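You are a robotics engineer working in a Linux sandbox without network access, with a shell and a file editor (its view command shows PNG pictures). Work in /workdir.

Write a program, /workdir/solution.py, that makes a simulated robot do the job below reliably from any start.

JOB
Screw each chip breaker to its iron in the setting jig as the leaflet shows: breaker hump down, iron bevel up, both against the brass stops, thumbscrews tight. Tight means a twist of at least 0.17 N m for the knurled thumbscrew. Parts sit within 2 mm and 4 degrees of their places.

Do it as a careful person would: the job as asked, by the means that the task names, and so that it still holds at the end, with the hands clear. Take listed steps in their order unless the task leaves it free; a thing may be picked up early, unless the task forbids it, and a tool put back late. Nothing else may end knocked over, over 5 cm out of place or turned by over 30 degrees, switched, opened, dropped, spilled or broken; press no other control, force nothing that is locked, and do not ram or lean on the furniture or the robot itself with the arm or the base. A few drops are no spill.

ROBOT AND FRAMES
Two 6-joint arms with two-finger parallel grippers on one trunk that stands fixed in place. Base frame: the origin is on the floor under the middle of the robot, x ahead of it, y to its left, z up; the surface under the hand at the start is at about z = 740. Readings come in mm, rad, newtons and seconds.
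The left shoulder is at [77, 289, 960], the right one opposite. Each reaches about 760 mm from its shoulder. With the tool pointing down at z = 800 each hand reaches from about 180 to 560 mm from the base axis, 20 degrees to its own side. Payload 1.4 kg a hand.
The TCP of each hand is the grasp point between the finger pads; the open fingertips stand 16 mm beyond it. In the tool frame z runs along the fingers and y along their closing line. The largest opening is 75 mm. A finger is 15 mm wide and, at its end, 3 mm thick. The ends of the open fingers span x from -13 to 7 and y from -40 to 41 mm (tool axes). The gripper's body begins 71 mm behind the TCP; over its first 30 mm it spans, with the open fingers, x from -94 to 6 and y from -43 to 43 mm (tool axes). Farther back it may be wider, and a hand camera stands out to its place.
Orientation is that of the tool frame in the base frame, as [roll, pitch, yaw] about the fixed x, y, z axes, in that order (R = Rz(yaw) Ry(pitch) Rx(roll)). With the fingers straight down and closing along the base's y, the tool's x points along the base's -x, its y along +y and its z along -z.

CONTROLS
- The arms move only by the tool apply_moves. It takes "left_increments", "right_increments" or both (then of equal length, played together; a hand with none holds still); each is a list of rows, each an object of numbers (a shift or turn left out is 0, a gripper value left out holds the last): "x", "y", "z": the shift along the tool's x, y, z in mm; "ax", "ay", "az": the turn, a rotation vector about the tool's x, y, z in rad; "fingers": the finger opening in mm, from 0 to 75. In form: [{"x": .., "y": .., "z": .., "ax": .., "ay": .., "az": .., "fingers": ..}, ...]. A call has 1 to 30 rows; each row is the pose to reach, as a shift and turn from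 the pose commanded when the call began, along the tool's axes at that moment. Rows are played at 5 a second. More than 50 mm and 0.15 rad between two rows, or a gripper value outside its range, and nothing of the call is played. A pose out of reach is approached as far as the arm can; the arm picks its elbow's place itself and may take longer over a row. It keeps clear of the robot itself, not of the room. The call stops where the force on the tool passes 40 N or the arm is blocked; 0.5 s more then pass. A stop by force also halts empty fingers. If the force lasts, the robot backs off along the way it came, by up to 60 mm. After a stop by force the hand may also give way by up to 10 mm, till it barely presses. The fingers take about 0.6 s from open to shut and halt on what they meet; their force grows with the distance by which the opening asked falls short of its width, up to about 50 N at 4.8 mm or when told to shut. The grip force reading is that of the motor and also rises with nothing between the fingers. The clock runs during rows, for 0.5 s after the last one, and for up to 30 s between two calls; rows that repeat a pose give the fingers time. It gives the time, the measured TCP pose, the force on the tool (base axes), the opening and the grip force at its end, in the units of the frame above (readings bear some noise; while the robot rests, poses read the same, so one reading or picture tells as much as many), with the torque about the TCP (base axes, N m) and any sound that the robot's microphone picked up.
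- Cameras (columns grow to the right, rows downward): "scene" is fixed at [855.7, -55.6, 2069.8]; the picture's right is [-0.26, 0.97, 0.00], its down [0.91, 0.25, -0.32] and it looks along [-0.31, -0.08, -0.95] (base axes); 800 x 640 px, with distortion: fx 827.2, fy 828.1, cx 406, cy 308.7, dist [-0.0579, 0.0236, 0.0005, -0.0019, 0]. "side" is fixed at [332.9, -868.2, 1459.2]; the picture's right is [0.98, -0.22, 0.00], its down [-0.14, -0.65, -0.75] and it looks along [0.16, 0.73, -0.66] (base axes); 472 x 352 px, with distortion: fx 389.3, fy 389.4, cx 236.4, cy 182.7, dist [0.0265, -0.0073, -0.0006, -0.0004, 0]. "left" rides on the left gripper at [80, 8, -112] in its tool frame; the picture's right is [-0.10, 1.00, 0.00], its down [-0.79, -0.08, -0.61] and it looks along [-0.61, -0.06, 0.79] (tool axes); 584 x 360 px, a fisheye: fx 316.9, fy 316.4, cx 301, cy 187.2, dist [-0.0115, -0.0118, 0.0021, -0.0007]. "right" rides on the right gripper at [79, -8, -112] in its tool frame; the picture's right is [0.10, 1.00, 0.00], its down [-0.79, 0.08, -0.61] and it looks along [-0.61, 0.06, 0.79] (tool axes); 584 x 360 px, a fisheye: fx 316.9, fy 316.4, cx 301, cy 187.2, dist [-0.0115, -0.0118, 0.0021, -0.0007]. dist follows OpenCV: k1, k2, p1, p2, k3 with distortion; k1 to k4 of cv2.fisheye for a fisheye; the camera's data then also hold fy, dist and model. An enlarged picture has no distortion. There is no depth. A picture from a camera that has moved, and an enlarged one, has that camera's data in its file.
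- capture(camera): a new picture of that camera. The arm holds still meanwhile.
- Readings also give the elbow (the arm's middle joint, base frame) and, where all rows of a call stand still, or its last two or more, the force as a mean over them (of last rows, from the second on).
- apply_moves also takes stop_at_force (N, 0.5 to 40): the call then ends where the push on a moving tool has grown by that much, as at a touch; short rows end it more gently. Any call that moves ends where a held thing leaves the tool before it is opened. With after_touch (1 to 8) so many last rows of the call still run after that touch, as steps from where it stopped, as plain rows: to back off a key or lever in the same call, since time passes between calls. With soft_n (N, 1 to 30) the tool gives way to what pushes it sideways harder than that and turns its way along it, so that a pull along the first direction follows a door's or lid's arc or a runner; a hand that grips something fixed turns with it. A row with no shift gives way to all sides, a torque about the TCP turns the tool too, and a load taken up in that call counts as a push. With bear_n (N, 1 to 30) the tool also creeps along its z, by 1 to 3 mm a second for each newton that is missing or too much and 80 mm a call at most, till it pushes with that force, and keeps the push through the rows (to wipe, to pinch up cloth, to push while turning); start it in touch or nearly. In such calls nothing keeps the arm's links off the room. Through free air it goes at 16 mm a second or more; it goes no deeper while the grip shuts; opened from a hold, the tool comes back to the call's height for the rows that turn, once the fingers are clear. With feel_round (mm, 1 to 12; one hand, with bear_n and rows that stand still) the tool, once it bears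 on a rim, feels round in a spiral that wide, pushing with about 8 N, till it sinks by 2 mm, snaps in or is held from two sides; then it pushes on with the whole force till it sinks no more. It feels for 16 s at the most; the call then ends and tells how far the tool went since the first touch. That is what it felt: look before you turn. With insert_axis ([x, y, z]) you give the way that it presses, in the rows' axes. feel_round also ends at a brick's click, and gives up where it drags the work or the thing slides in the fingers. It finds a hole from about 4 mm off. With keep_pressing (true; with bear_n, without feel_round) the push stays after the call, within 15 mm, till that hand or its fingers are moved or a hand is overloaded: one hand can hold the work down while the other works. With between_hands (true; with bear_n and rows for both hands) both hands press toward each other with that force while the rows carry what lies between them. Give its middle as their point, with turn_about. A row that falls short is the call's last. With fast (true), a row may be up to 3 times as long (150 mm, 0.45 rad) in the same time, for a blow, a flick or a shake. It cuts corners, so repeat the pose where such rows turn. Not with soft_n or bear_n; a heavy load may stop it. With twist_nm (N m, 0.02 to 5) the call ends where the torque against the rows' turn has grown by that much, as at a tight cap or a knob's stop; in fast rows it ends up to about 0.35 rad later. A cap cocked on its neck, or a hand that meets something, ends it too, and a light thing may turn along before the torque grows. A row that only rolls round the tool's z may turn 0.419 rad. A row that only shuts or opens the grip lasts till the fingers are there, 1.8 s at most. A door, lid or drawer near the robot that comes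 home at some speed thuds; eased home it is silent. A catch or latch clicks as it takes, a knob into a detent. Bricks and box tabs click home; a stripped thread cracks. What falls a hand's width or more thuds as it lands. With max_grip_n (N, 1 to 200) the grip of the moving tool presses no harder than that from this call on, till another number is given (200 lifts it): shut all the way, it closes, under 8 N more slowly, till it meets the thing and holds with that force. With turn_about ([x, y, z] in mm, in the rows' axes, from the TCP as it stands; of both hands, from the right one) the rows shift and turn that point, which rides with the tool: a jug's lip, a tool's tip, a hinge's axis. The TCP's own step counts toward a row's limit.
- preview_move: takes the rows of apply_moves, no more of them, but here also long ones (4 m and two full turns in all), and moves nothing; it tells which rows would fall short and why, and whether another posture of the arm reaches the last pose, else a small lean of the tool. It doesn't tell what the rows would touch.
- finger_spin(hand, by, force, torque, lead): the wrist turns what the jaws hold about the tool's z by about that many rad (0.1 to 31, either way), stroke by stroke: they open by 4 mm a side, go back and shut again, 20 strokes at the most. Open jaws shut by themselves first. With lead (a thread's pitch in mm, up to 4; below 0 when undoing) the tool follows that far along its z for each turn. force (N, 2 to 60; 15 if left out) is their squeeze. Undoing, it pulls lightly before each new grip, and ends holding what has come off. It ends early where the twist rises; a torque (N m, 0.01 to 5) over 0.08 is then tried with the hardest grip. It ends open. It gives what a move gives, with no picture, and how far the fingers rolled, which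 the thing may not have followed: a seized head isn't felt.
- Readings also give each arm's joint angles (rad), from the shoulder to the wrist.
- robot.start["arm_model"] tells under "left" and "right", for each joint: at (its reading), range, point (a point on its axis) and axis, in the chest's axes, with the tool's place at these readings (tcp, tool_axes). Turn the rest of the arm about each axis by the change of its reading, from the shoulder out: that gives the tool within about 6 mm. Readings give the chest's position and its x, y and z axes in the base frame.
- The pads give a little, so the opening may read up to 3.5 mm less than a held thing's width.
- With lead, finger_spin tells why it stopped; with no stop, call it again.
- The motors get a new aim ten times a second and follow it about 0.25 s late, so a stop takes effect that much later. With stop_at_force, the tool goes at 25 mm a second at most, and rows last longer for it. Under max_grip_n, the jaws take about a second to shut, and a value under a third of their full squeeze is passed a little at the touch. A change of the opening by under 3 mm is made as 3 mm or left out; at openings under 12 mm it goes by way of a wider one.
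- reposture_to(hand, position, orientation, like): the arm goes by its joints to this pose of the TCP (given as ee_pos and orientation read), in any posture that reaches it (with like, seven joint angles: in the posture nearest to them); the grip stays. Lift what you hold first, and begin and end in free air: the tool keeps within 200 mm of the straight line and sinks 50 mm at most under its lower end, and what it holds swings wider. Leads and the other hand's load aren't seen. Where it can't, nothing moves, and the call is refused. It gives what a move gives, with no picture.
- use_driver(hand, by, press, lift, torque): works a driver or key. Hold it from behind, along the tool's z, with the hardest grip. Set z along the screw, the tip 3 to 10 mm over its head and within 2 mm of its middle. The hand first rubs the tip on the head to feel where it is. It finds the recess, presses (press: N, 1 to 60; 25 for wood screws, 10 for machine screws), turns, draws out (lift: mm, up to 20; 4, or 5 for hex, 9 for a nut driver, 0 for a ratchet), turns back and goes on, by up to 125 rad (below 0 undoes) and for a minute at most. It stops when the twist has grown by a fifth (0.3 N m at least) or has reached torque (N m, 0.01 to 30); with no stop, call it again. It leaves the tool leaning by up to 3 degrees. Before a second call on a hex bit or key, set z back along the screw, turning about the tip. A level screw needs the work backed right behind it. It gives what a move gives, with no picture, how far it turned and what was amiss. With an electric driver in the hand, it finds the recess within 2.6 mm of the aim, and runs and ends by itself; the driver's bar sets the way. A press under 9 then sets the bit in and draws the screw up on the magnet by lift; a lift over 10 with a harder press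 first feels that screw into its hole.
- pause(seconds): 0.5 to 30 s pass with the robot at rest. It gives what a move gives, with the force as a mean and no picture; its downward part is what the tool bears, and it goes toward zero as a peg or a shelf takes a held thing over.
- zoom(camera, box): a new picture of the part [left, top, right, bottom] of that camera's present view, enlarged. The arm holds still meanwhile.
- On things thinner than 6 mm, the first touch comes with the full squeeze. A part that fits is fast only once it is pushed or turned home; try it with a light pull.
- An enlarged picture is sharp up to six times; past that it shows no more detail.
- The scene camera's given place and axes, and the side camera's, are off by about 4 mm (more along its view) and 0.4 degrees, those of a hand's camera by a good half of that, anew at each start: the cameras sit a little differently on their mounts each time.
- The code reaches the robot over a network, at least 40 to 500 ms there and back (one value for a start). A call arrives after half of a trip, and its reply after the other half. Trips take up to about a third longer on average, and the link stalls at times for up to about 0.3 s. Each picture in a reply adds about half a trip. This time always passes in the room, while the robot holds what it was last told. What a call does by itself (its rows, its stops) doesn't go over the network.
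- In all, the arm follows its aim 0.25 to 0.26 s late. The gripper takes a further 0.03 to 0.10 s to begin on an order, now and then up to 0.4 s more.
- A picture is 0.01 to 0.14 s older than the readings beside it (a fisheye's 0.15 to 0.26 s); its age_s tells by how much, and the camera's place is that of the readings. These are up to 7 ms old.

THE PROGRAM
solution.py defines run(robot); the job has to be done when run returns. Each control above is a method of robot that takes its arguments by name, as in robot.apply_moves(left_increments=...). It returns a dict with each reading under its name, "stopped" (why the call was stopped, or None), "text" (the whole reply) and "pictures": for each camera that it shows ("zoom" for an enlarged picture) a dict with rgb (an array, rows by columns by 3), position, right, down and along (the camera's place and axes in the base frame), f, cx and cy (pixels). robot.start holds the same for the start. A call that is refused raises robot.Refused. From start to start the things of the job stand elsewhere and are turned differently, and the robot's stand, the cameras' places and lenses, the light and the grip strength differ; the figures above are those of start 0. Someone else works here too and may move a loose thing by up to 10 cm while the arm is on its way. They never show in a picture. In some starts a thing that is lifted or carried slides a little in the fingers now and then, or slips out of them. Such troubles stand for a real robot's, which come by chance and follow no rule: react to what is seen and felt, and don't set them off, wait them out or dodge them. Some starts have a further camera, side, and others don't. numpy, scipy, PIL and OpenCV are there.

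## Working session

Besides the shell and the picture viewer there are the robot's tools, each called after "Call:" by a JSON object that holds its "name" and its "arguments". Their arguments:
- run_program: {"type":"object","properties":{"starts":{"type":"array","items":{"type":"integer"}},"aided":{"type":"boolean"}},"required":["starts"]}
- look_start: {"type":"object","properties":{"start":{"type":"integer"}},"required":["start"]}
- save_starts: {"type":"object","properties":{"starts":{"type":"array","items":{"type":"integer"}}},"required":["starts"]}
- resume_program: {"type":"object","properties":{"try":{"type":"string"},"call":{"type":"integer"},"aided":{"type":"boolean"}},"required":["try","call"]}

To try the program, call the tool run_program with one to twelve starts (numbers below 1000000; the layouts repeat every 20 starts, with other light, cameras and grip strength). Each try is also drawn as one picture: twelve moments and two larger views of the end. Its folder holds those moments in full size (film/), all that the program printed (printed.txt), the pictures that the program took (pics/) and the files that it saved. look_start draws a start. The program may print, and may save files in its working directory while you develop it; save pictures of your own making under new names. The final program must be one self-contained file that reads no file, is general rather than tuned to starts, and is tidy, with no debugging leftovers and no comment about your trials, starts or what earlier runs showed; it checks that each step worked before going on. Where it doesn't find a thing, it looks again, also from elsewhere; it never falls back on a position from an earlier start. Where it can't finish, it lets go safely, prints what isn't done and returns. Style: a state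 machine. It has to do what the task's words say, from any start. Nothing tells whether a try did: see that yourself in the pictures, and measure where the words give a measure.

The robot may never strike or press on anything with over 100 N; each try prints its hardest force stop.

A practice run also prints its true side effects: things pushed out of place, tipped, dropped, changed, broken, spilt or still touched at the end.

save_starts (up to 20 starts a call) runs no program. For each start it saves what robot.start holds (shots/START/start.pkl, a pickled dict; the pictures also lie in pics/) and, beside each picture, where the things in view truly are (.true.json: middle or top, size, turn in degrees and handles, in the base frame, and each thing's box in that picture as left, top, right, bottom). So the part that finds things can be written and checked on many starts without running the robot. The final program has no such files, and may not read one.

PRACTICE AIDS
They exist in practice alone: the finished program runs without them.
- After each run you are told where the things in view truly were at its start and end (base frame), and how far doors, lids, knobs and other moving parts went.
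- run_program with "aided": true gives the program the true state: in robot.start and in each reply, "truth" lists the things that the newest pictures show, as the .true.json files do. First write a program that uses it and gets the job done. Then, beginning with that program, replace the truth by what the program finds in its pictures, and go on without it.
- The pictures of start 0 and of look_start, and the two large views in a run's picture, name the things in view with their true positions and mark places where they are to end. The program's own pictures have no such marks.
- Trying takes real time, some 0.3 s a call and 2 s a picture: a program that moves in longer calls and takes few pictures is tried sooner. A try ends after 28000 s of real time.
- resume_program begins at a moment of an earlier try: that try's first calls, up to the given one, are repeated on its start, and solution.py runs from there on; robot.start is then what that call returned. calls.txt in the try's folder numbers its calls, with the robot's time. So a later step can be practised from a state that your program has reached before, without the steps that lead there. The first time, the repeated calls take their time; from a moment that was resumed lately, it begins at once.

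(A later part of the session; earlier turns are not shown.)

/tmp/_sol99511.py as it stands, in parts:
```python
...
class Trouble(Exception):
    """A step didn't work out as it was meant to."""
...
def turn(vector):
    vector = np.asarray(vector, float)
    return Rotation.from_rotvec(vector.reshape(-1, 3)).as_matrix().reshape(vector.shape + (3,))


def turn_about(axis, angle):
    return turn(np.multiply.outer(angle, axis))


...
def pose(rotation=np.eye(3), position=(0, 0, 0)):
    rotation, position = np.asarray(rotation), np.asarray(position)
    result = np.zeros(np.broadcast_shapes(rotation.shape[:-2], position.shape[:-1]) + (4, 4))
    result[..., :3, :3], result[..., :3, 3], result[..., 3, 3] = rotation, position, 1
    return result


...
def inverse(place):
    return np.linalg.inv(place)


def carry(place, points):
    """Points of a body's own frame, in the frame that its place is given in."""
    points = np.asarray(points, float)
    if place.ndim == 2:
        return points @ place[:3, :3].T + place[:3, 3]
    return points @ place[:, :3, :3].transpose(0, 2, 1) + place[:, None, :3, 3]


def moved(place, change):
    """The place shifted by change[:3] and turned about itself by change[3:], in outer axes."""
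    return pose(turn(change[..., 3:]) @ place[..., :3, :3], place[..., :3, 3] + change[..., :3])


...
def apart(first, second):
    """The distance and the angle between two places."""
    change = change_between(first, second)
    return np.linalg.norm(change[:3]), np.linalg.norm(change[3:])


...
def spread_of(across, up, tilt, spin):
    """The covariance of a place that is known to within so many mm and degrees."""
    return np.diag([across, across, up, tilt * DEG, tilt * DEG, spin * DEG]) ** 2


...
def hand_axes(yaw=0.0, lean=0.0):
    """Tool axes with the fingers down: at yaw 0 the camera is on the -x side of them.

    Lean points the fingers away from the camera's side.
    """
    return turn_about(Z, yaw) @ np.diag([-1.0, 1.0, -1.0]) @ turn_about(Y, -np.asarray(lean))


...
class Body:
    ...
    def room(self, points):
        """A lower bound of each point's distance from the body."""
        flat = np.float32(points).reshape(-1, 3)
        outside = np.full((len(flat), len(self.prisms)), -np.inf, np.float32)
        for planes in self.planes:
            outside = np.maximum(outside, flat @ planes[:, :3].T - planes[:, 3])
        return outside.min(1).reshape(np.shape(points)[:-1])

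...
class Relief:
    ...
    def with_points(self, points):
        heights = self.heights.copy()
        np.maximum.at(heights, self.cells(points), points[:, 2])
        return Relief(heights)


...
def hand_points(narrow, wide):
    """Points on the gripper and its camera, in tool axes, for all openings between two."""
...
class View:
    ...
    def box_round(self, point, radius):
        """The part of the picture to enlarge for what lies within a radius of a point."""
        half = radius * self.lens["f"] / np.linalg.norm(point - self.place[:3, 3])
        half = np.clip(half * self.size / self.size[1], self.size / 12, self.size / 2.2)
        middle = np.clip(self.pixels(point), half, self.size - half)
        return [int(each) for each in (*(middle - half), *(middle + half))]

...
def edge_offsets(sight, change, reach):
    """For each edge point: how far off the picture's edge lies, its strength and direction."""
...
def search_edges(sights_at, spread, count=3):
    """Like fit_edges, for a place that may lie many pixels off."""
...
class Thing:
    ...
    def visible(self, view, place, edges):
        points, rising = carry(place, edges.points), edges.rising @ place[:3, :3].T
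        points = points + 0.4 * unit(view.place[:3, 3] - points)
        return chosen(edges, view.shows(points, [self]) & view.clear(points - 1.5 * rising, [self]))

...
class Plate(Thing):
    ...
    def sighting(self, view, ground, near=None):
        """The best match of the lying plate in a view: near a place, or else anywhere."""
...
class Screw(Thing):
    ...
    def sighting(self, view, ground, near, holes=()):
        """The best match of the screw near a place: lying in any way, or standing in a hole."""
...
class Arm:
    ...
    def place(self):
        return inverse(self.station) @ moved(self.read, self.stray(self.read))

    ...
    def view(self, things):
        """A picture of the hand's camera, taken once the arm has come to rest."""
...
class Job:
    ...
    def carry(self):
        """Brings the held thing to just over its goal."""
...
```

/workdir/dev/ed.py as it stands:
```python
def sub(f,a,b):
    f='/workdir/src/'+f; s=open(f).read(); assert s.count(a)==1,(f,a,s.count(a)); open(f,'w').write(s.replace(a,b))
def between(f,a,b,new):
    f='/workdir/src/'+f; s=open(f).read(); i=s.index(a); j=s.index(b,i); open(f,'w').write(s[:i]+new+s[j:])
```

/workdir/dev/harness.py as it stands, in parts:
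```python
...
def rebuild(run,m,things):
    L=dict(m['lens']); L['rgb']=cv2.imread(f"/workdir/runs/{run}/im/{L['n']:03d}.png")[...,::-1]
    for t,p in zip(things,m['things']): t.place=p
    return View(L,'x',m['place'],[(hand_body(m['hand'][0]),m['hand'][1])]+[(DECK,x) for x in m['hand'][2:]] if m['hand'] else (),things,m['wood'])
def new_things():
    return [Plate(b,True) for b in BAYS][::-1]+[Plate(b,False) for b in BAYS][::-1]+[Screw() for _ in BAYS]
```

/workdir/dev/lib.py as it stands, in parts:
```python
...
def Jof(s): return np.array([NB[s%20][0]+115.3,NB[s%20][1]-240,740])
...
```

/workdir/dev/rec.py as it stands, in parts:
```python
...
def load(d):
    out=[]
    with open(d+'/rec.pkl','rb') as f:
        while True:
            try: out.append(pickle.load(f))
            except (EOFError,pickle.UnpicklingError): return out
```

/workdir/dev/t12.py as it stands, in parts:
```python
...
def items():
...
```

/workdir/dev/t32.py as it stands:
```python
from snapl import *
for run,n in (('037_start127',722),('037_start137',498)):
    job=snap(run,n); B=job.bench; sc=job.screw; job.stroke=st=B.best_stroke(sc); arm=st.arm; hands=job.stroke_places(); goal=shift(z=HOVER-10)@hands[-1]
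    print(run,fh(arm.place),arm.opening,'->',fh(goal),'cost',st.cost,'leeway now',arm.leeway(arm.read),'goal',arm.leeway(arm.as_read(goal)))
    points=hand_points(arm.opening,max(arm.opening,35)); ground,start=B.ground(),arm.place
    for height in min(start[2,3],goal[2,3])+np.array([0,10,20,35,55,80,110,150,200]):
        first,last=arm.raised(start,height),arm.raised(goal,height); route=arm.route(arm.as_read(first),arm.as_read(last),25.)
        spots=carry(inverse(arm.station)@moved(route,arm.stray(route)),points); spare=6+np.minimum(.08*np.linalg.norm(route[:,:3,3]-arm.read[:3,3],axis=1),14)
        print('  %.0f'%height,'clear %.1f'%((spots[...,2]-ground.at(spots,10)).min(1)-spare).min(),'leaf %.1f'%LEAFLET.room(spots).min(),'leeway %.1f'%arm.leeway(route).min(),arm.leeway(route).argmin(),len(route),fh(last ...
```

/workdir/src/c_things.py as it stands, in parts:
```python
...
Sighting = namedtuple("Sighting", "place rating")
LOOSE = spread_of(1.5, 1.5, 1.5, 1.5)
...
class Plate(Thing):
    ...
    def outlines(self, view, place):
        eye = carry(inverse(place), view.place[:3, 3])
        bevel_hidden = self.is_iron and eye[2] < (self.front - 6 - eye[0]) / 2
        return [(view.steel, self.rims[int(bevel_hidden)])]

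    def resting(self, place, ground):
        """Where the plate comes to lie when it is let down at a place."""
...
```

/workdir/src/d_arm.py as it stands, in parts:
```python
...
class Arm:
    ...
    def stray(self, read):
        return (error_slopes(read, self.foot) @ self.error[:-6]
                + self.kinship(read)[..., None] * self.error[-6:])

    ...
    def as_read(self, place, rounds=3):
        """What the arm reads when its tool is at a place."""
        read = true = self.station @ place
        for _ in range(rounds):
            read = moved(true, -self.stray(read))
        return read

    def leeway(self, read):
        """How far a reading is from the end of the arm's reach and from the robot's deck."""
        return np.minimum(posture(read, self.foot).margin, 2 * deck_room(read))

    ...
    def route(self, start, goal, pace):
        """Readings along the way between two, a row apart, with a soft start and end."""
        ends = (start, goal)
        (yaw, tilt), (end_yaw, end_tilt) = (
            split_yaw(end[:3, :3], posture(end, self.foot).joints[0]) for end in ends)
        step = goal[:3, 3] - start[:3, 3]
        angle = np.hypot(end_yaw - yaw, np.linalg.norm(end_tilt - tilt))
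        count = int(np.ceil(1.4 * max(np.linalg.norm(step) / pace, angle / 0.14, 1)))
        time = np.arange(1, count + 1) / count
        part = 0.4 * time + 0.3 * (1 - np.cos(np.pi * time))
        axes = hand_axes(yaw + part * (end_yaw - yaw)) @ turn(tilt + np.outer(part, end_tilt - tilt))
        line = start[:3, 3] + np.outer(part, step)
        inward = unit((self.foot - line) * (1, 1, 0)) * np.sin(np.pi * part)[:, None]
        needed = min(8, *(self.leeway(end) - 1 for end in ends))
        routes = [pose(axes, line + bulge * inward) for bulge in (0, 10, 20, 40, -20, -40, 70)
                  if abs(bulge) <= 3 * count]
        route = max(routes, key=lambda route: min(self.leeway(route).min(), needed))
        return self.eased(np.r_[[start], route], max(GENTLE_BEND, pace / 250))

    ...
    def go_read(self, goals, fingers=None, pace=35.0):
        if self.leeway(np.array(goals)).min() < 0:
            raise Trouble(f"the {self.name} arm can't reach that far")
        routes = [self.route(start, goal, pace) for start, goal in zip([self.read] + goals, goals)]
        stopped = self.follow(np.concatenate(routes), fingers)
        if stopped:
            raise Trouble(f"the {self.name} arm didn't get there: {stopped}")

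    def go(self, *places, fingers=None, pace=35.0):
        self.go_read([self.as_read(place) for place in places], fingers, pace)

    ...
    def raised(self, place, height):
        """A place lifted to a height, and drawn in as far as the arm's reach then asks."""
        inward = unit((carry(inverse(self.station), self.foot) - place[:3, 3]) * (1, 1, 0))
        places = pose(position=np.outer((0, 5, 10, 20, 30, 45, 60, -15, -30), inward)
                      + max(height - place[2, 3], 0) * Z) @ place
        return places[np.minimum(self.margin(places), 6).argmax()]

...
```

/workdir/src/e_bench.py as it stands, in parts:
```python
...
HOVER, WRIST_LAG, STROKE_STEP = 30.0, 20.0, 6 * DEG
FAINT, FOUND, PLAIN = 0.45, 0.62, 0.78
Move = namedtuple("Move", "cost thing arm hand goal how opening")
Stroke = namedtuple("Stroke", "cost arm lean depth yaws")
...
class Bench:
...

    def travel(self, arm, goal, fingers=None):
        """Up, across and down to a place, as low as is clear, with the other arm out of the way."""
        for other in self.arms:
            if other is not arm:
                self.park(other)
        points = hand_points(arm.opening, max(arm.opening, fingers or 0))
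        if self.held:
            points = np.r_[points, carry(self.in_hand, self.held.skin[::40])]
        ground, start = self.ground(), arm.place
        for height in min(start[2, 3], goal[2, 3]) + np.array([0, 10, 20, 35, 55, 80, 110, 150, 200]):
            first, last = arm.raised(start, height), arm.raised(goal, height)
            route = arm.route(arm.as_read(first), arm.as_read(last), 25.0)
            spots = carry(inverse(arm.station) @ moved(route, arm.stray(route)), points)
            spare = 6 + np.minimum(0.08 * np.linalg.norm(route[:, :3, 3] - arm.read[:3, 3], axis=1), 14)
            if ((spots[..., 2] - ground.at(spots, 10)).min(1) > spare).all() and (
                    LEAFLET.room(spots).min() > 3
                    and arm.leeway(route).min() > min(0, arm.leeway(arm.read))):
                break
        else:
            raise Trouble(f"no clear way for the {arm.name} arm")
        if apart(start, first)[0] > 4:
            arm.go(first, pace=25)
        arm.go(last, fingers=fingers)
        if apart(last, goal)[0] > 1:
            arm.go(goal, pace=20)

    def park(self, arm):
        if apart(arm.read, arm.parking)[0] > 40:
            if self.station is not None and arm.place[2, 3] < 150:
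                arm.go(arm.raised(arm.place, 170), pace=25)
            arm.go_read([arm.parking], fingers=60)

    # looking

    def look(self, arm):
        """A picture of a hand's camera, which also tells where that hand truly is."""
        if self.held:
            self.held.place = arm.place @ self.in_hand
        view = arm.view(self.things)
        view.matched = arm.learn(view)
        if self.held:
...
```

```bash
cd /workdir/dev; sed -n '/^class Thing/,/^class Plate/p' ../src/c_things.py; sed -n '/    def outlines(self, view, place):/,/^class Screw/p' ../src/c_things.py | sed -n '1,200p'; python3 - <<'E'
from harness import *
S=[d for n,k,d in load('/workdir/runs/037_start139') if k=='sighting' and n==3][3]
v=rebuild('037_start139',S['view'],new_things()); b=v.box_round(np.array([-115,240,19.]),110)
im=cv2.imread('/workdir/runs/037_start139/im/003.png')[b[1]:b[3],b[0]:b[2]]; cv2.imwrite('/workdir/v/s.png',cv2.resize(im,None,fx=5,fy=5,interpolation=cv2.INTER_CUBIC))
E
```

```text
class Thing:
    """A loose part of the job. Its place is None while it isn't known.

    Its holds are places of the hand in its own frame, a row for each way to hold it.
    """

    place, last_place, seated, idle = None, None, False, False

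    def lose(self):
        if self.place is not None:
            self.place, self.last_place = None, self.place

    def picked_up(self):
        self.seated = self.idle = False

    def visible(self, view, place, edges):
        points, rising = carry(place, edges.points), edges.rising @ place[:3, :3].T
        points = points + 0.4 * unit(view.place[:3, 3] - points)
        return chosen(edges, view.shows(points, [self]) & view.clear(points - 1.5 * rising, [self]))

    def measure(self, view, start, spread):
        """The thing's place by its edges, where the start is known to within a spread."""
        def sights_at(change):
            return [Sight(view, channel, self.visible(view, moved(start, change), edges),
                          lambda each: inverse(view.place) @ moved(start, each))
                    for channel, edges in self.outlines(view, moved(start, change))]

        fit = search_edges(sights_at, spread + LOOSE)
        ray = np.r_[start[:3, 3] - view.place[:3, 3], 0, 0, 0] * self.SIZE_DOUBT
        noise = (np.linalg.inv(fit.information / 9 + np.linalg.inv(100 * LOOSE))
                 + np.outer(ray, ray) + spread_of(0.3, 0.3, 0.3, 0.3))
        weights = np.linalg.solve(spread + noise, fit.change)
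        change = spread @ weights if fit.change @ weights < 25 else fit.change
        return Sighting(moved(start, change), fit.share * min(1, fit.matched / 30))


class Plate(Thing):
    def outlines(self, view, place):
        eye = carry(inverse(place), view.place[:3, 3])
        bevel_hidden = self.is_iron and eye[2] < (self.front - 6 - eye[0]) / 2
        return [(view.steel, self.rims[int(bevel_hidden)])]

    def resting(self, place, ground):
        """Where the plate comes to lie when it is let down at a place."""
        level = pose(turn_about(Z, np.arctan2(place[1, 0], place[0, 0])), place[:3, 3] * (1, 1, 0))
        hump = np.maximum(3 - abs(self.dots[:, 0] - self.front + 10) / 3, 0) * (not self.is_iron)
        under = self.dots + np.outer(ground.at(carry(level, self.dots), -2) + hump, Z)
        planes = ConvexHull(np.r_[under, [-100 * Z]]).equations
        planes = planes[planes[:, 2] > 0.3]
        plane = planes[np.argmin(-planes[:, 3] / planes[:, 2])]
        return level @ pose(turn(np.cross(Z, plane[:3])), (self.THICKNESS - plane[3] / plane[2]) * Z)

    def guesses(self, view, ground):
        """Places where the view shows steel of about the plate's shape."""
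        step, height, middle = 2.0, 19.0, int(self.front / 2) + 7
        grid = level_grid((-450, 120), (-500, 500), height, step)
        points = grid.reshape(-1, 3)
        seen = view.frames(points) & (points[:, 0] > TABLE_EDGE_X) & (points[:, 0] < 60)
        below = [each for each in view.things if self.is_iron and each.seated and each.bay is self.bay]
        seen[seen] = view.clear(points[seen], [self, *below], beyond=True)
        steel = np.float32(np.clip(view.plan(view.steel, grid) / 15, -1, 1) * seen.reshape(len(grid), -1))
        inside = np.zeros((2 * middle + 1,) * 2, np.float32)
        inside[tuple(np.int32(np.round(self.skin[:, :2] / step + middle)).T)] = 1
        around = cv2.dilate(inside, np.ones((5, 5))) - inside
        pattern, found = inside / inside.sum() - around / around.sum(), []
        for degrees in range(0, 360, 3):
            turned = cv2.warpAffine(pattern, cv2.getRotationMatrix2D((middle, middle), degrees, 1),
                                    pattern.shape)
            _, score, _, (column, row) = cv2.minMaxLoc(cv2.matchTemplate(steel, turned, cv2.TM_CCORR))
            found.append((score, pose(turn_about(Z, degrees * DEG), grid[row + middle, column + middle])))
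        places, eye = [], view.place[:3, 3]
        for score, place in sorted(found, key=lambda each: -each[0]):
            if score > 0.8 and all(np.dot(apart(place, other), (1, 60)) > 25 for other in places):
                places.append(place)
        for place in places[:3]:
            ray = place[:3, 3] - eye
            rise = self.resting(place, ground)[2, 3] - height
            yield self.resting(pose(position=ray * rise / ray[2]) @ place, ground)

    def sighting(self, view, ground, near=None):
        """The best match of the lying plate in a view: near a place, or else anywhere."""
        guesses = self.guesses(view, ground) if near is None else [self.resting(near, ground)]
        best = Sighting(None, 0.0)
        for guess in guesses:
            place, rating = self.measure(view, guess, spread_of(3, 0.3, 0.3, 2))
            rating -= max(0, abs(place[2, 3] - self.resting(place, ground)[2, 3]) - 4) / 15
            best = max(best, Sighting(place, rating), key=lambda each: each.rating)
        return best

    def lies_firmly(self, places, ground):
        """Lets level places down on the station; tells which are then borne all round."""
        points = carry(places, self.dots)
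        tops = ground.at(points, 4).max(1)
        borne = abs(STATION_RELIEF.at(points) - tops[:, None]) < 0.3
        quarters = [(borne & (self.dots[:, :2] * signs > 7).all(1)).any(1)
                    for signs in product((1, -1), (1, -1))]
        places[:, 2, 3] = tops + self.THICKNESS
        return np.all(quarters, 0) & (points[..., 0].min(1) > TABLE_EDGE_X - 30)

    def rests(self, ground):
        """Raised places where the plate may be laid down for a new hold."""
        found = []
        for yaw in np.arange(8) * np.pi / 4:
            x, y = grid_of(np.arange(-270, -20, 15), np.arange(-280, 270, 15))
            places = shift(x, y) @ pose(turn_about(Z, yaw))
            for place in places[self.lies_firmly(places, ground) & (places[:, 2, 3] > JIG_TOP + 4)]:
                if place[2, 3] < 40 and all(np.dot(apart(place, other), (1, 60)) > 40 for other in found):
                    found.append(place)
        return found


class Screw(Thing):
```

View /workdir/v/s.png

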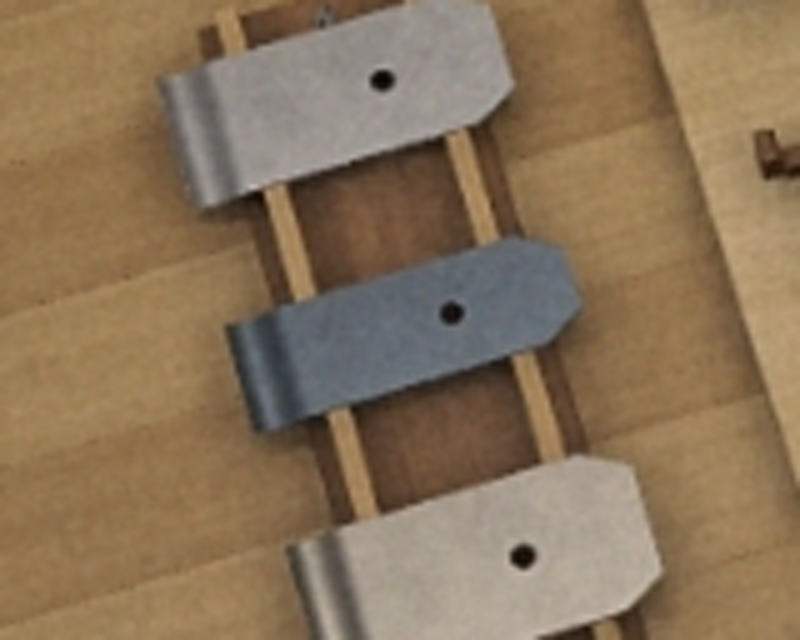

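```bash
cd /workdir/dev; cat > t33.py <<'E'
from harness import *
for run in sorted(glob.glob('/workdir/runs/037_*')):
    run=run.split('/')[-1]; s=int(run.split('start')[1]); J=Jof(s)
    S=[d for n,k,d in load('/workdir/runs/'+run) if k=='sighting'][0]; T=new_things(); v=rebuild(run,S['view'],T)
    for t in T: t.place=None
    o=[]
    for p,x in zip(T[3:6],(-205.3,-25.3,-115.3)):
        row=[]
        for q in T[3:6]:
            r=q.sighting(v,STATION_RELIEF,pose(turn_about(Z,np.pi/2),(x,240,19))); row.append('%.2f'%r.rating)
            if q is p:
                E=q.visible(v,r.place,q.rims[0]); s_=Sight(v,v.steel,E,lambda c:inverse(v.place)@r.place); off,st,ac=edge_offsets(s_,np.zeros(6),3)
                sc=np.linalg.norm(r.place[:3,3]-v.place[:3,3])/v.lens['f']; sd=abs(E.rising[:,1])>.99; en=abs(E.rising[:,0])>.99
                bias=[np.median(off[m])*sc for m in (sd&(E.points[:,1]>0),sd&(E.points[:,1]<0),en&(E.points[:,0]>0),en&(E.points[:,0]<-50))]
        o.append(' '.join(row)+' b%.1f l%.1f'%(bias[0]+bias[1],bias[2]+bias[3]))
    print(s,' | '.join(o))
E
python3 t33.py
```

```text
106 1.00 0.50 0.55 b-0.5 l0.6 | 0.78 1.00 0.57 b-0.7 l0.1 | 0.62 0.57 1.00 b-0.4 l0.7
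114 1.00 0.39 0.55 b-0.2 l2.4 | 0.54 1.00 0.59 b-0.2 l1.9 | 0.57 0.58 1.00 b-0.1 l1.8
120 0.83 0.27 0.44 b-0.8 l3.6 | 0.27 0.91 0.54 b-1.4 l1.8 | 0.54 0.47 0.86 b-0.5 l2.7
121 1.00 0.39 0.55 b-0.2 l0.5 | 0.63 1.00 0.56 b-0.5 l0.0 | 0.53 0.59 1.00 b-0.3 l0.5
123 0.99 0.47 0.55 b-0.1 l0.3 | 0.93 1.00 0.37 b-0.2 l-0.0 | 0.54 0.42 1.00 b-0.2 l1.0
127 1.00 0.47 0.55 b-0.3 l1.2 | 0.75 1.00 0.56 b-0.6 l-0.1 | 0.56 0.59 1.00 b-0.4 l0.9
132 1.00 0.49 0.55 b-0.6 l0.8 | 0.76 1.00 0.56 b-0.9 l-0.2 | 0.54 0.60 1.00 b-0.5 l0.5
135 1.00 0.47 0.55 b-0.2 l1.8 | 0.67 1.00 0.57 b-0.3 l0.4 | 0.54 0.61 1.00 b-0.2 l1.4
136 1.00 0.37 0.56 b-0.6 l2.3 | 0.45 1.00 0.56 b-0.7 l1.8 | 0.55 0.57 1.00 b-0.5 l2.2
137 1.00 0.39 0.56 b-0.1 l2.6 | 0.64 1.00 0.60 b-0.1 l0.7 | 0.58 0.60 1.00 b-0.0 l1.8
138 0.97 0.37 0.49 b-0.4 l3.0 | 0.78 0.99 0.57 b-0.5 l0.8 | 0.56 0.59 1.00 b-0.3 l2.1
139 0.85 0.29 0.46 b-0.1 l3.2 | 0.96 1.00 0.58 b-0.3 l0.5 | 0.51 0.52 0.96 b-0.3 l1.8
```

```bash
cd /workdir/dev; cat > e1.py <<'E'
from ed import *
between('c_things.py','''    def measure(self, view, start, spread):
        """The thing's place by its edges''','''        ray = np.r_[start[:3, 3] - view''','''    def fit(self, view, start, spread):
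        def sights_at(change):
            return [Sight(view, channel, self.visible(view, moved(start, change), edges),
                          lambda each: inverse(view.place) @ moved(start, each))
                    for channel, edges in self.outlines(view, moved(start, change))]

        return search_edges(sights_at, spread)

    def measure(self, view, start, spread):
        """The thing's place by its edges, where the start is known to within a spread."""
        fit = self.fit(view, start, spread + LOOSE)
''')
sub('c_things.py','''            rating -= max(0, abs(place[2, 3] - self.resting(place, ground)[2, 3]) - 4) / 15
            best = max(best, Sighting(place, rating), key=lambda each: each.rating)
        return best
''','''            resting = self.resting(place, ground)
            rating -= max(0, abs(place[2, 3] - resting[2, 3]) - 4) / 15
            if rating > best.rating and not self.is_mistaken(view, resting):
                best = Sighting(place, rating)
        return best

    def is_mistaken(self, view, place):
        """Whether a plate of another width matches the view at a place plainly better."""
        kin = [each for each in view.things if isinstance(each, Plate) and each.is_iron == self.is_iron]
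        shares = {each: each.fit(view, place, spread_of(3, 0.3, 0.2, 2)).share for each in kin}
        return max(shares.values()) > max(shares[self] + 0.1, PLAIN)
''')
sub('e_bench.py','FAINT, FOUND, PLAIN = 0.45, 0.62, 0.78\n','')
sub('c_things.py','LOOSE = ','FAINT, FOUND, PLAIN = 0.45, 0.62, 0.78\nLOOSE = ')
E
python3 e1.py; cat > t33.py <<'E'
from harness import *
import time
for run in sorted(glob.glob('/workdir/runs/037_*'))[::2]+['/workdir/runs/037_start139']:
    run=run.split('/')[-1]; s=int(run.split('start')[1]); J=Jof(s)
    S=[d for n,k,d in load('/workdir/runs/'+run) if k=='sighting'][0]; T=new_things(); v=rebuild(run,S['view'],T)
    for t in T: t.place=None
    print(s,' | '.join(' '.join('%.2f'%q.fit(v,pose(turn_about(Z,np.pi/2),(x,240,19)),spread_of(3,.3,.2,2)).share for q in T[3:6]) for x in(-205.3,-25.3,-115.3)))
# all plate sightings of two runs: own share and best rival
for run in('037_start139','037_start137'):
  o=[]; t0=time.time()
  for n,k,d in load('/workdir/runs/'+run):
    if k=='sighting' and d['thing']<6 and d['result'][1]>.6 and n<(130 if '139' in run else 500):
        T=new_things(); v=rebuild(run,d['view'],T); p=T[d['thing']]; B=[t for t in T if t is not p and t.place is not None]
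        g=STATION_RELIEF.with_points(np.concatenate([carry(t.place,t.skin) for t in B])) if B else STATION_RELIEF
        r=p.resting(d['result'][0],g); sh={q:q.fit(v,r,spread_of(3,.3,.2,2)).share for q in T[:6] if q.is_iron==p.is_iron}
        o.append('%d%s%s %.2f/%.2f'%(n,p.name[0],'BI'[p.is_iron],sh[p],max(x for q,x in sh.items() if q is not p)))
  print(run,', '.join(o),time.time()-t0)
E
python3 t33.py
```

```text
106 1.00 0.39 0.55 | 0.42 1.00 0.57 | 0.61 0.57 1.00
120 0.83 0.28 0.42 | 0.27 0.91 0.54 | 0.54 0.45 0.86
123 0.99 0.59 0.54 | 0.38 1.00 0.56 | 0.55 0.61 0.99
132 0.97 0.57 0.55 | 0.40 1.00 0.56 | 0.53 0.59 1.00
136 0.83 0.31 0.47 | 0.37 1.00 0.56 | 0.48 0.55 0.88
138 0.82 0.26 0.46 | 0.56 0.99 0.57 | 0.49 0.51 0.91
139 0.88 0.27 0.46 | 0.39 1.00 0.58 | 0.51 0.51 0.95
037_start139 3wI 1.00/0.44, 3mI 1.00/0.45, 3nI 1.00/0.44, 3wB 0.38/1.00, 3nB 0.96/0.52, 32mB 0.59/0.97, 46mB 0.59/0.99, 50nB 0.95/0.61, 53nB 0.96/0.61, 80nB 0.94/0.65, 84wB 0.60/0.97, 87wB 0.66/0.95, 95wB 0.81/0.98, 103wB 0.33/0.97, 115mB 0.59/0.99, 124wB 0.31/0.93 3.8473591804504395
037_start137 3wI 1.00/0.47, 3mI 1.00/0.45, 3nI 1.00/0.42, 3wB 0.83/0.48, 3mB 0.98/0.60, 3nB 0.94/0.57, 32nB 0.96/0.60, 35nB 0.94/0.61, 63nB 0.95/0.65, 68wB 0.96/0.57, 71wB 0.96/0.58, 95wB 0.60/0.41, 101wB 0.53/0.42, 104wB 0.42/0.39, 130wB 0.91/0.57, 136mB 0.97/0.58, 139mB 0.97/0.67, 147mB 0.97/0.72, 150mB 0.95/0.61, 153mB 0.95/0.66, 180mB 0.71/0.51, 186mB 0.70/0.39, 189mB 0.65/0.46, 218mB 0.94/0.73, 225mI 0.98/0.45, 228mI 0.98/0.44, 253mI 0.96/0.45, 256mI 0.95/0.46, 259mI 0.97/0.46, 288mI 0.84/0.40, 293wI 0.95/0.42, 296wI 0.95/0.42, 325wI 0.75/0.29, 328mI 0.74/0.47, 331mI 0.83/0.42, 356mI 0.83/0.33, 360nI 0.78/0.30, 363nI 0.78/0.30, 376nI 1.00/0.43, 379nI 0.80/0.26, 382nI 0.77/0.29, 387nI 0.78/0.30, 390nI 0.90/0.53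, 393nI 0.97/0.51, 420nI 0.92/0.47, 423nI 0.96/0.43, 426nI 0.89/0.36, 454nI 0.75/0.33 13.792272329330444
```

```bash
cd /workdir/dev; cat > e1.py <<'E'
from ed import *
sub('d_arm.py','''        axes = hand_axes(yaw + part * (end_yaw - yaw)) @ turn(tilt + np.outer(part, end_tilt - tilt))
''','''        upright = hand_axes(yaw + part * (end_yaw - yaw))
        slant, end_slant = hand_axes(yaw) @ tilt, hand_axes(end_yaw) @ end_tilt
        attitudes = (upright @ turn(tilt + np.outer(part, end_tilt - tilt)),
                     turn(slant + np.outer(part, end_slant - slant)) @ upright)
''')
sub('d_arm.py','''        routes = [pose(axes, line + bulge * inward) for bulge in (0, 10, 20, 40, -20, -40, 70)
                  if abs(bulge) <= 3 * count]
''','''        routes = [pose(axes, line + bulge * inward) for bulge in (0, 10, 20, 40, -20, -40, 70)
                  for axes in attitudes if abs(bulge) <= 3 * count]
''')
between('e_bench.py','    def travel(self','    # looking','''    def way(self, arm, goal, fingers):
        """The two ends of the lowest clear crossing to over a place, if there is one."""
        points = hand_points(arm.opening, max(arm.opening, fingers or 0))
        if self.held:
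            points = np.r_[points, carry(self.in_hand, self.held.skin[::40])]
        ground, start = self.ground(), arm.place
        for height in min(start[2, 3], goal[2, 3]) + np.array([0, 10, 20, 35, 55, 80, 110, 150, 200]):
            first, last = arm.raised(start, height), arm.raised(goal, height)
            route = arm.route(arm.as_read(first), arm.as_read(last), 25.0)
            spots = carry(inverse(arm.station) @ moved(route, arm.stray(route)), points)
            spare = 6 + np.minimum(0.08 * np.linalg.norm(route[:, :3, 3] - arm.read[:3, 3], axis=1), 14)
            if ((spots[..., 2] - ground.at(spots, 10)).min(1) > spare).all() and (
                    LEAFLET.room(spots).min() > 3
                    and arm.leeway(route).min() > min(0, arm.leeway(arm.read))):
                return first, last
        return None

    def travel(self, arm, goal, fingers=None):
        """Up, across and down to a place, with the other arm out of the way."""
        for other in self.arms:
            if other is not arm:
                self.park(other)
        way = self.way(arm, goal, fingers)
        if not way and not self.held:
            self.park(arm)
            way = self.way(arm, goal, fingers)
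        if not way:
            raise Trouble(f"no clear way for the {arm.name} arm")
        first, last = way
        if apart(arm.place, first)[0] > 4:
            arm.go(first, pace=25)
        arm.go(last, fingers=fingers)
        if apart(last, goal)[0] > 1:
            arm.go(goal, pace=20)

    def park(self, arm):
        if apart(arm.read, arm.parking)[0] > 40:
            if self.station is not None and arm.place[2, 3] < 150:
                arm.go(arm.raised(arm.place, 170), pace=25)
            arm.go_read([arm.parking], fingers=60)

''')
E
python3 e1.py; python3 t32.py | awk 'NR%10<4&&NR%10>0'; for r in 106 114 120 136; do grep  "stroke\|REACH_SCREW" ../runs/037_start$r/log.txt | sed 's/.*stroke \([0-9.]*\) .*T \[.* \([-0-9.]*\) *\] F.* y\([0-9]*\) t.*/\1:\2:\3/' | sed 's/.*REACH.*/\n/' | tr '\n' ' ' | sed 's/   */\n/g' | awk '{o=""; for(i=(NF>6?NF-6:1);i<=NF;i++) o=o" "$i; print o}'; done
```

```text
037_start127 (-73 6 68 yaw94 lean-23 cant1) 34.6 -> (-77 5 71 yaw-69 lean27 cant0) cost 3.368766877778532 leeway now 18.015506148790028 goal 24.245783029549955
  68 clear 0.4 leaf 43.9 leeway 12.5 18 31 (-77 5 71 yaw-69 lean27 cant0)
  78 clear 8.3 leaf 47.0 leeway 11.1 18 31 (-77 5 78 yaw-69 lean27 cant0)
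037_start137 (-76 -97 63 yaw-101 lean-25 cant1) 34.8 -> (-81 -86 71 yaw-16 lean27 cant0) cost 3.5482537477517124 leeway now 25.49196044370843 goal 21.589962895453993
  63 clear -4.6 leaf 69.6 leeway 21.6 17 18 (-81 -86 71 yaw-16 lean27 cant0)
  73 clear 1.8 leaf 71.6 leeway 21.2 17 18 (-81 -86 73 yaw-16 lean27 cant0)

 1.26:0.17:261 1.58:0.06:147 1.89:0.07:33 2.21:0.13:280 2.52:0.11:168 2.83:0.43:72 3.14:0.38:71
 1.26:0.04:162 1.58:0.08:48 1.89:0.09:295 2.21:0.07:182 2.52:0.07:69 2.84:0.39:334 3.14:0.37:334
 1.26:0.04:243 1.58:0.09:130 1.89::17 2.21:0.08:263 2.52:0.09:151 2.84:0.39:57 3.15:0.45:56

 1.26::244 1.58:0.06:131 1.89:0.08:18 2.21:0.01:265 2.52:0.04:152 2.84:0.54:63 3.14:0.48:62
 1.58:0.06:144 1.89:0.04:31 2.21:0.07:278 2.53:0.04:164 2.84:0.18:58 3.14:0.58:57 3.23:0.46:57
 1.89:0.11:175 2.21:0.08:62 2.52:0.06:310 2.84:0.41:215 3.15:0.25:215 3.24:0.37:214 3.33:0.33:214

 1.57:0.06:339 1.89:0.09:226 2.20:0.07:113 2.52:0.13:1 2.83::249 3.14:0.55:248 3.23:0.51:248
 3.24:0.21:70 3.33:0.37:70 3.42:0.22:51 3.52:0.44:51 3.61:0.23:24 3.71:0.34:23 3.80:0.41:23
 3.23:0.27:295 3.33::261 3.43:0.32:227 3.52:0.49:227 3.61:0.28:197 3.71:0.53:197 3.80:0.41:174

 3.24:0.16:89 3.34:0.21:88 3.43:0.27:88 3.53:0.33:63 3.62:0.22:49 3.72:0.43:49 3.81:0.48:49
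 3.53:0.26:267 3.62:0.14:234 3.72:0.29:234 3.81:0.22:211 3.91:0.23:210 4.00:0.37:210 4.09:0.43:197
 2.84:0.17:17 3.15:0.16:344 3.25:0.22:312 3.34:0.19:293 3.44:0.28:293 3.53::260 3.63:0.32:259
```

```bash
cd /workdir/dev; grep -h TEXT ../runs/037*/log.txt | cut -d' ' -f3- | cut -c1-100 | sort | uniq -c | sort -rn | head -5; grep "stroke\|grip" ../runs/037_start136/log.txt | awk '/grip/{g=$4} /stroke/{print g,$0}' | sed -n '9,20p;27,40p' | cut -c1-140
```

```text
21.6 [419 758]   stroke 2.52 (-77 -87 47 yaw-32 lean12 cant-0) T [ 0.   -0.1   0.05] F [-5. -3.  2.] true(-75 -88 32 y242 t0 top40)
21.4 [426 776]   stroke 2.84 (-76 -88 46 yaw-31 lean13 cant-0) T [-0.13  0.17  0.17] F [-1. -1.  4.] true(-75 -88 31 y146 t0 top40)
21.6 [433 791]   stroke 3.15 (-77 -89 46 yaw47 lean12 cant-1) T [0.02 0.05 0.28] F [-7. -3.  6.] true(-75 -88 31 y115 t0 top40)
21.6 [440 803]   stroke 3.24 (-76 -90 46 yaw47 lean12 cant-0) T [-0.05 -0.12  0.16] F [-8. -2.  6.] true(-75 -88 31 y89 t0 top40)
21.4 [447 815]   stroke 3.34 (-73 -87 46 yaw47 lean13 cant-1) T [-0.01  0.32  0.21] F [6. 3. 6.] true(-75 -88 31 y88 t0 top40)
21.4 [454 827]   stroke 3.43 (-73 -87 47 yaw47 lean13 cant-1) T [-0.05  0.11  0.27] F [4. 2. 6.] true(-75 -88 31 y88 t0 top40)
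21.4 [461 839]   stroke 3.53 (-76 -89 46 yaw48 lean12 cant-1) T [-0.05  0.51  0.33] F [5. 2. 5.] true(-75 -88 31 y63 t0 top40)
21.3 [469 852]   stroke 3.62 (-74 -89 46 yaw47 lean13 cant-0) T [-0.03  0.18  0.22] F [5. 1. 3.] true(-75 -88 31 y49 t0 top40)
21.6 [476 865]   stroke 3.72 (-73 -87 47 yaw48 lean13 cant-0) T [0.01 0.02 0.43] F [-6. -3.  4.] true(-75 -88 31 y49 t0 top40)
21.8 [483 877]   stroke 3.81 (-73 -87 47 yaw48 lean13 cant-1) T [0.01 0.19 0.48] F [2. 1. 4.] true(-75 -88 31 y49 t0 top40)
21.6 [542 966]   stroke 0.00 (-75 -1 49 yaw-23 lean12 cant-0) T [-0.13 -0.09  0.07] F [-8. -5.  4.] true(-75 0 34 y243 t0 top43)
21.8 [548 982]   stroke 0.32 (-76 0 49 yaw-23 lean13 cant-0) T [-0.1   0.03  0.  ] F [-8. -6.  5.] true(-75 0 34 y130 t0 top42)
21.4 [597 1104]   stroke 2.52 (-76 1 46 yaw-23 lean12 cant-0) T [-0.02  0.02  0.09] F [3. 2. 5.] true(-75 0 32 y58 t0 top40)
21.8 [604 1122]   stroke 2.84 (-77 0 46 yaw-22 lean12 cant-0) T [-0.17  0.33  0.19] F [7. 5. 5.] true(-75 0 31 y306 t0 top40)
21.6 [610 1136]   stroke 3.15 (-74 0 46 yaw56 lean13 cant-0) T [ 0.05 -0.14  0.14] F [-7. -5.  1.] true(-75 0 31 y293 t0 top40)
21.4 [618 1148]   stroke 3.24 (-73 1 46 yaw58 lean13 cant-0) T [-0.08  0.05  0.45] F [-1. -0.  3.] true(-75 0 31 y292 t0 top40)
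21.4 [625 1161]   stroke 3.34 (-74 0 46 yaw56 lean13 cant-0) T [-0.14  0.31  0.16] F [9. 6. 3.] true(-75 0 31 y281 t0 top40)
21.4 [632 1173]   stroke 3.43 (-75 -1 46 yaw56 lean12 cant-0) T [-0.04  0.08  0.23] F [-1. -0.  0.] true(-75 0 31 y268 t0 top40)
21.6 [639 1185]   stroke 3.53 (-74 -0 46 yaw57 lean13 cant-0) T [-0.02  0.15  0.26] F [ 0. -0.  4.] true(-75 0 31 y267 t0 top40)
21.8 [647 1198]   stroke 3.62 (-76 -3 46 yaw56 lean12 cant-0) T [-0.02 -0.03  0.14] F [-4. -4.  0.] true(-75 0 31 y234 t0 top40)
21.4 [654 1211]   stroke 3.72 (-72 2 47 yaw57 lean13 cant-0) T [0.11 0.37 0.29] F [6. 3. 3.] true(-75 0 31 y234 t0 top40)
21.6 [660 1222]   stroke 3.81 (-75 -2 46 yaw56 lean12 cant-0) T [-0.16  0.09  0.22] F [-2. -1.  3.] true(-75 0 31 y211 t0 top40)
21.8 [667 1234]   stroke 3.91 (-72 3 49 yaw56 lean14 cant-0) T [-0.02  0.07  0.23] F [-0.  0.  4.] true(-75 0 31 y210 t0 top40)
21.8 [675 1247]   stroke 4.00 (-74 -1 47 yaw57 lean12 cant-0) T [-0.07  0.1   0.37] F [5. 3. 6.] true(-75 0 31 y210 t0 top40)
21.8 [680 1257]   stroke 4.09 (-74 -1 46 yaw57 lean12 cant-0) T [-0.03  0.22  0.43] F [1. 0. 1.] true(-75 0 31 y197 t0 top40)
21.1 [744 1361]   stroke 0.00 (-74 80 51 yaw-89 lean13 cant0) T [-0.17  0.05  0.05] F [-5.  4.  5.] true(-75 80 34 y314 t0 top43)
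```

```bash
cd /workdir; ls; wc -l src/*.py; ls runs | tail -5; cat dev/build; cat dev/sm; cat dev/lg
```

```text
dev
old
pics
runs
shots
solution.py
src
start0
v
   329 src/a_geometry.py
   318 src/b_vision.py
   367 src/c_things.py
   265 src/d_arm.py
   285 src/e_bench.py
   438 src/f_job.py
  2002 total
037_start139
m_start3
m_start4
m_start5
m_start7
#!/bin/bash
# build: single file;  build dev: stub
cd /workdir
if [ "$1" = dev ]; then cp dev/stub.py solution.py; else cat src/[a-z]_*.py > solution.py; python3 -m py_compile solution.py; python3 -m pyflakes solution.py 2>/dev/null; rm -rf __pycache__; wc -l solution.py; fi
#!/usr/bin/env python3
import sys,glob,re
for pre in sys.argv[1:]:
  for d in sorted(glob.glob('/workdir/runs/'+pre+'*')):
    try: L=open(d+'/log.txt').read().split('\n')
    except Exception: print(d,'no log'); continue
    o=[]; fails=0; k=0
    for l in L:
        m=re.match(r'\[(\d+) (\d+)\] (.*)',l)
        if not m: continue
        n,t,x=m.groups(); w=x.split()
        if w[0] in('GRASP','DRAG','PINCH'):
            nm=w[1][0]+w[2] if w[1]!='screw' else 'S'; o.append(f"{n}:{w[0][0] if w[0]!='GRASP' else ''}{nm}{w[3 if nm!='S' else 2]}")
        elif w[0]=='REACH_SCREW': o.append(f'{n}:T')
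        elif w[0]=='SEARCH': o.append(f'{n}:search')
        elif w[0]=='TROUBLE':
            k+=1
            if k<7: o.append(f"[{n} {' '.join(w[1:])[:75]}]")
        elif w[0]=='STOPPED' and 'torque' not in x: o.append(f'<{n} {x[8:40]}>')
        elif w[0] in('END','CRASH'): o.append(f'{x} t={t}')
        elif 'FAIL' in x: fails+=1
    print(d.split('/')[-1],' '.join(o if len(o)<45 else o[:40]+['...']+o[-2:]),'learnfail',fails)
#!/bin/bash
# lg RUN FROM TO [pattern-to-drop]
awk -v a=$2 -v b=$3 '{n=substr($1,2)+0; if(n>=a&&n<=b)print}' /workdir/runs/$1*/log.txt | grep -v "${4:-learn . ok\|CHOOSE$}" | cut -c1-${W:-165}
```

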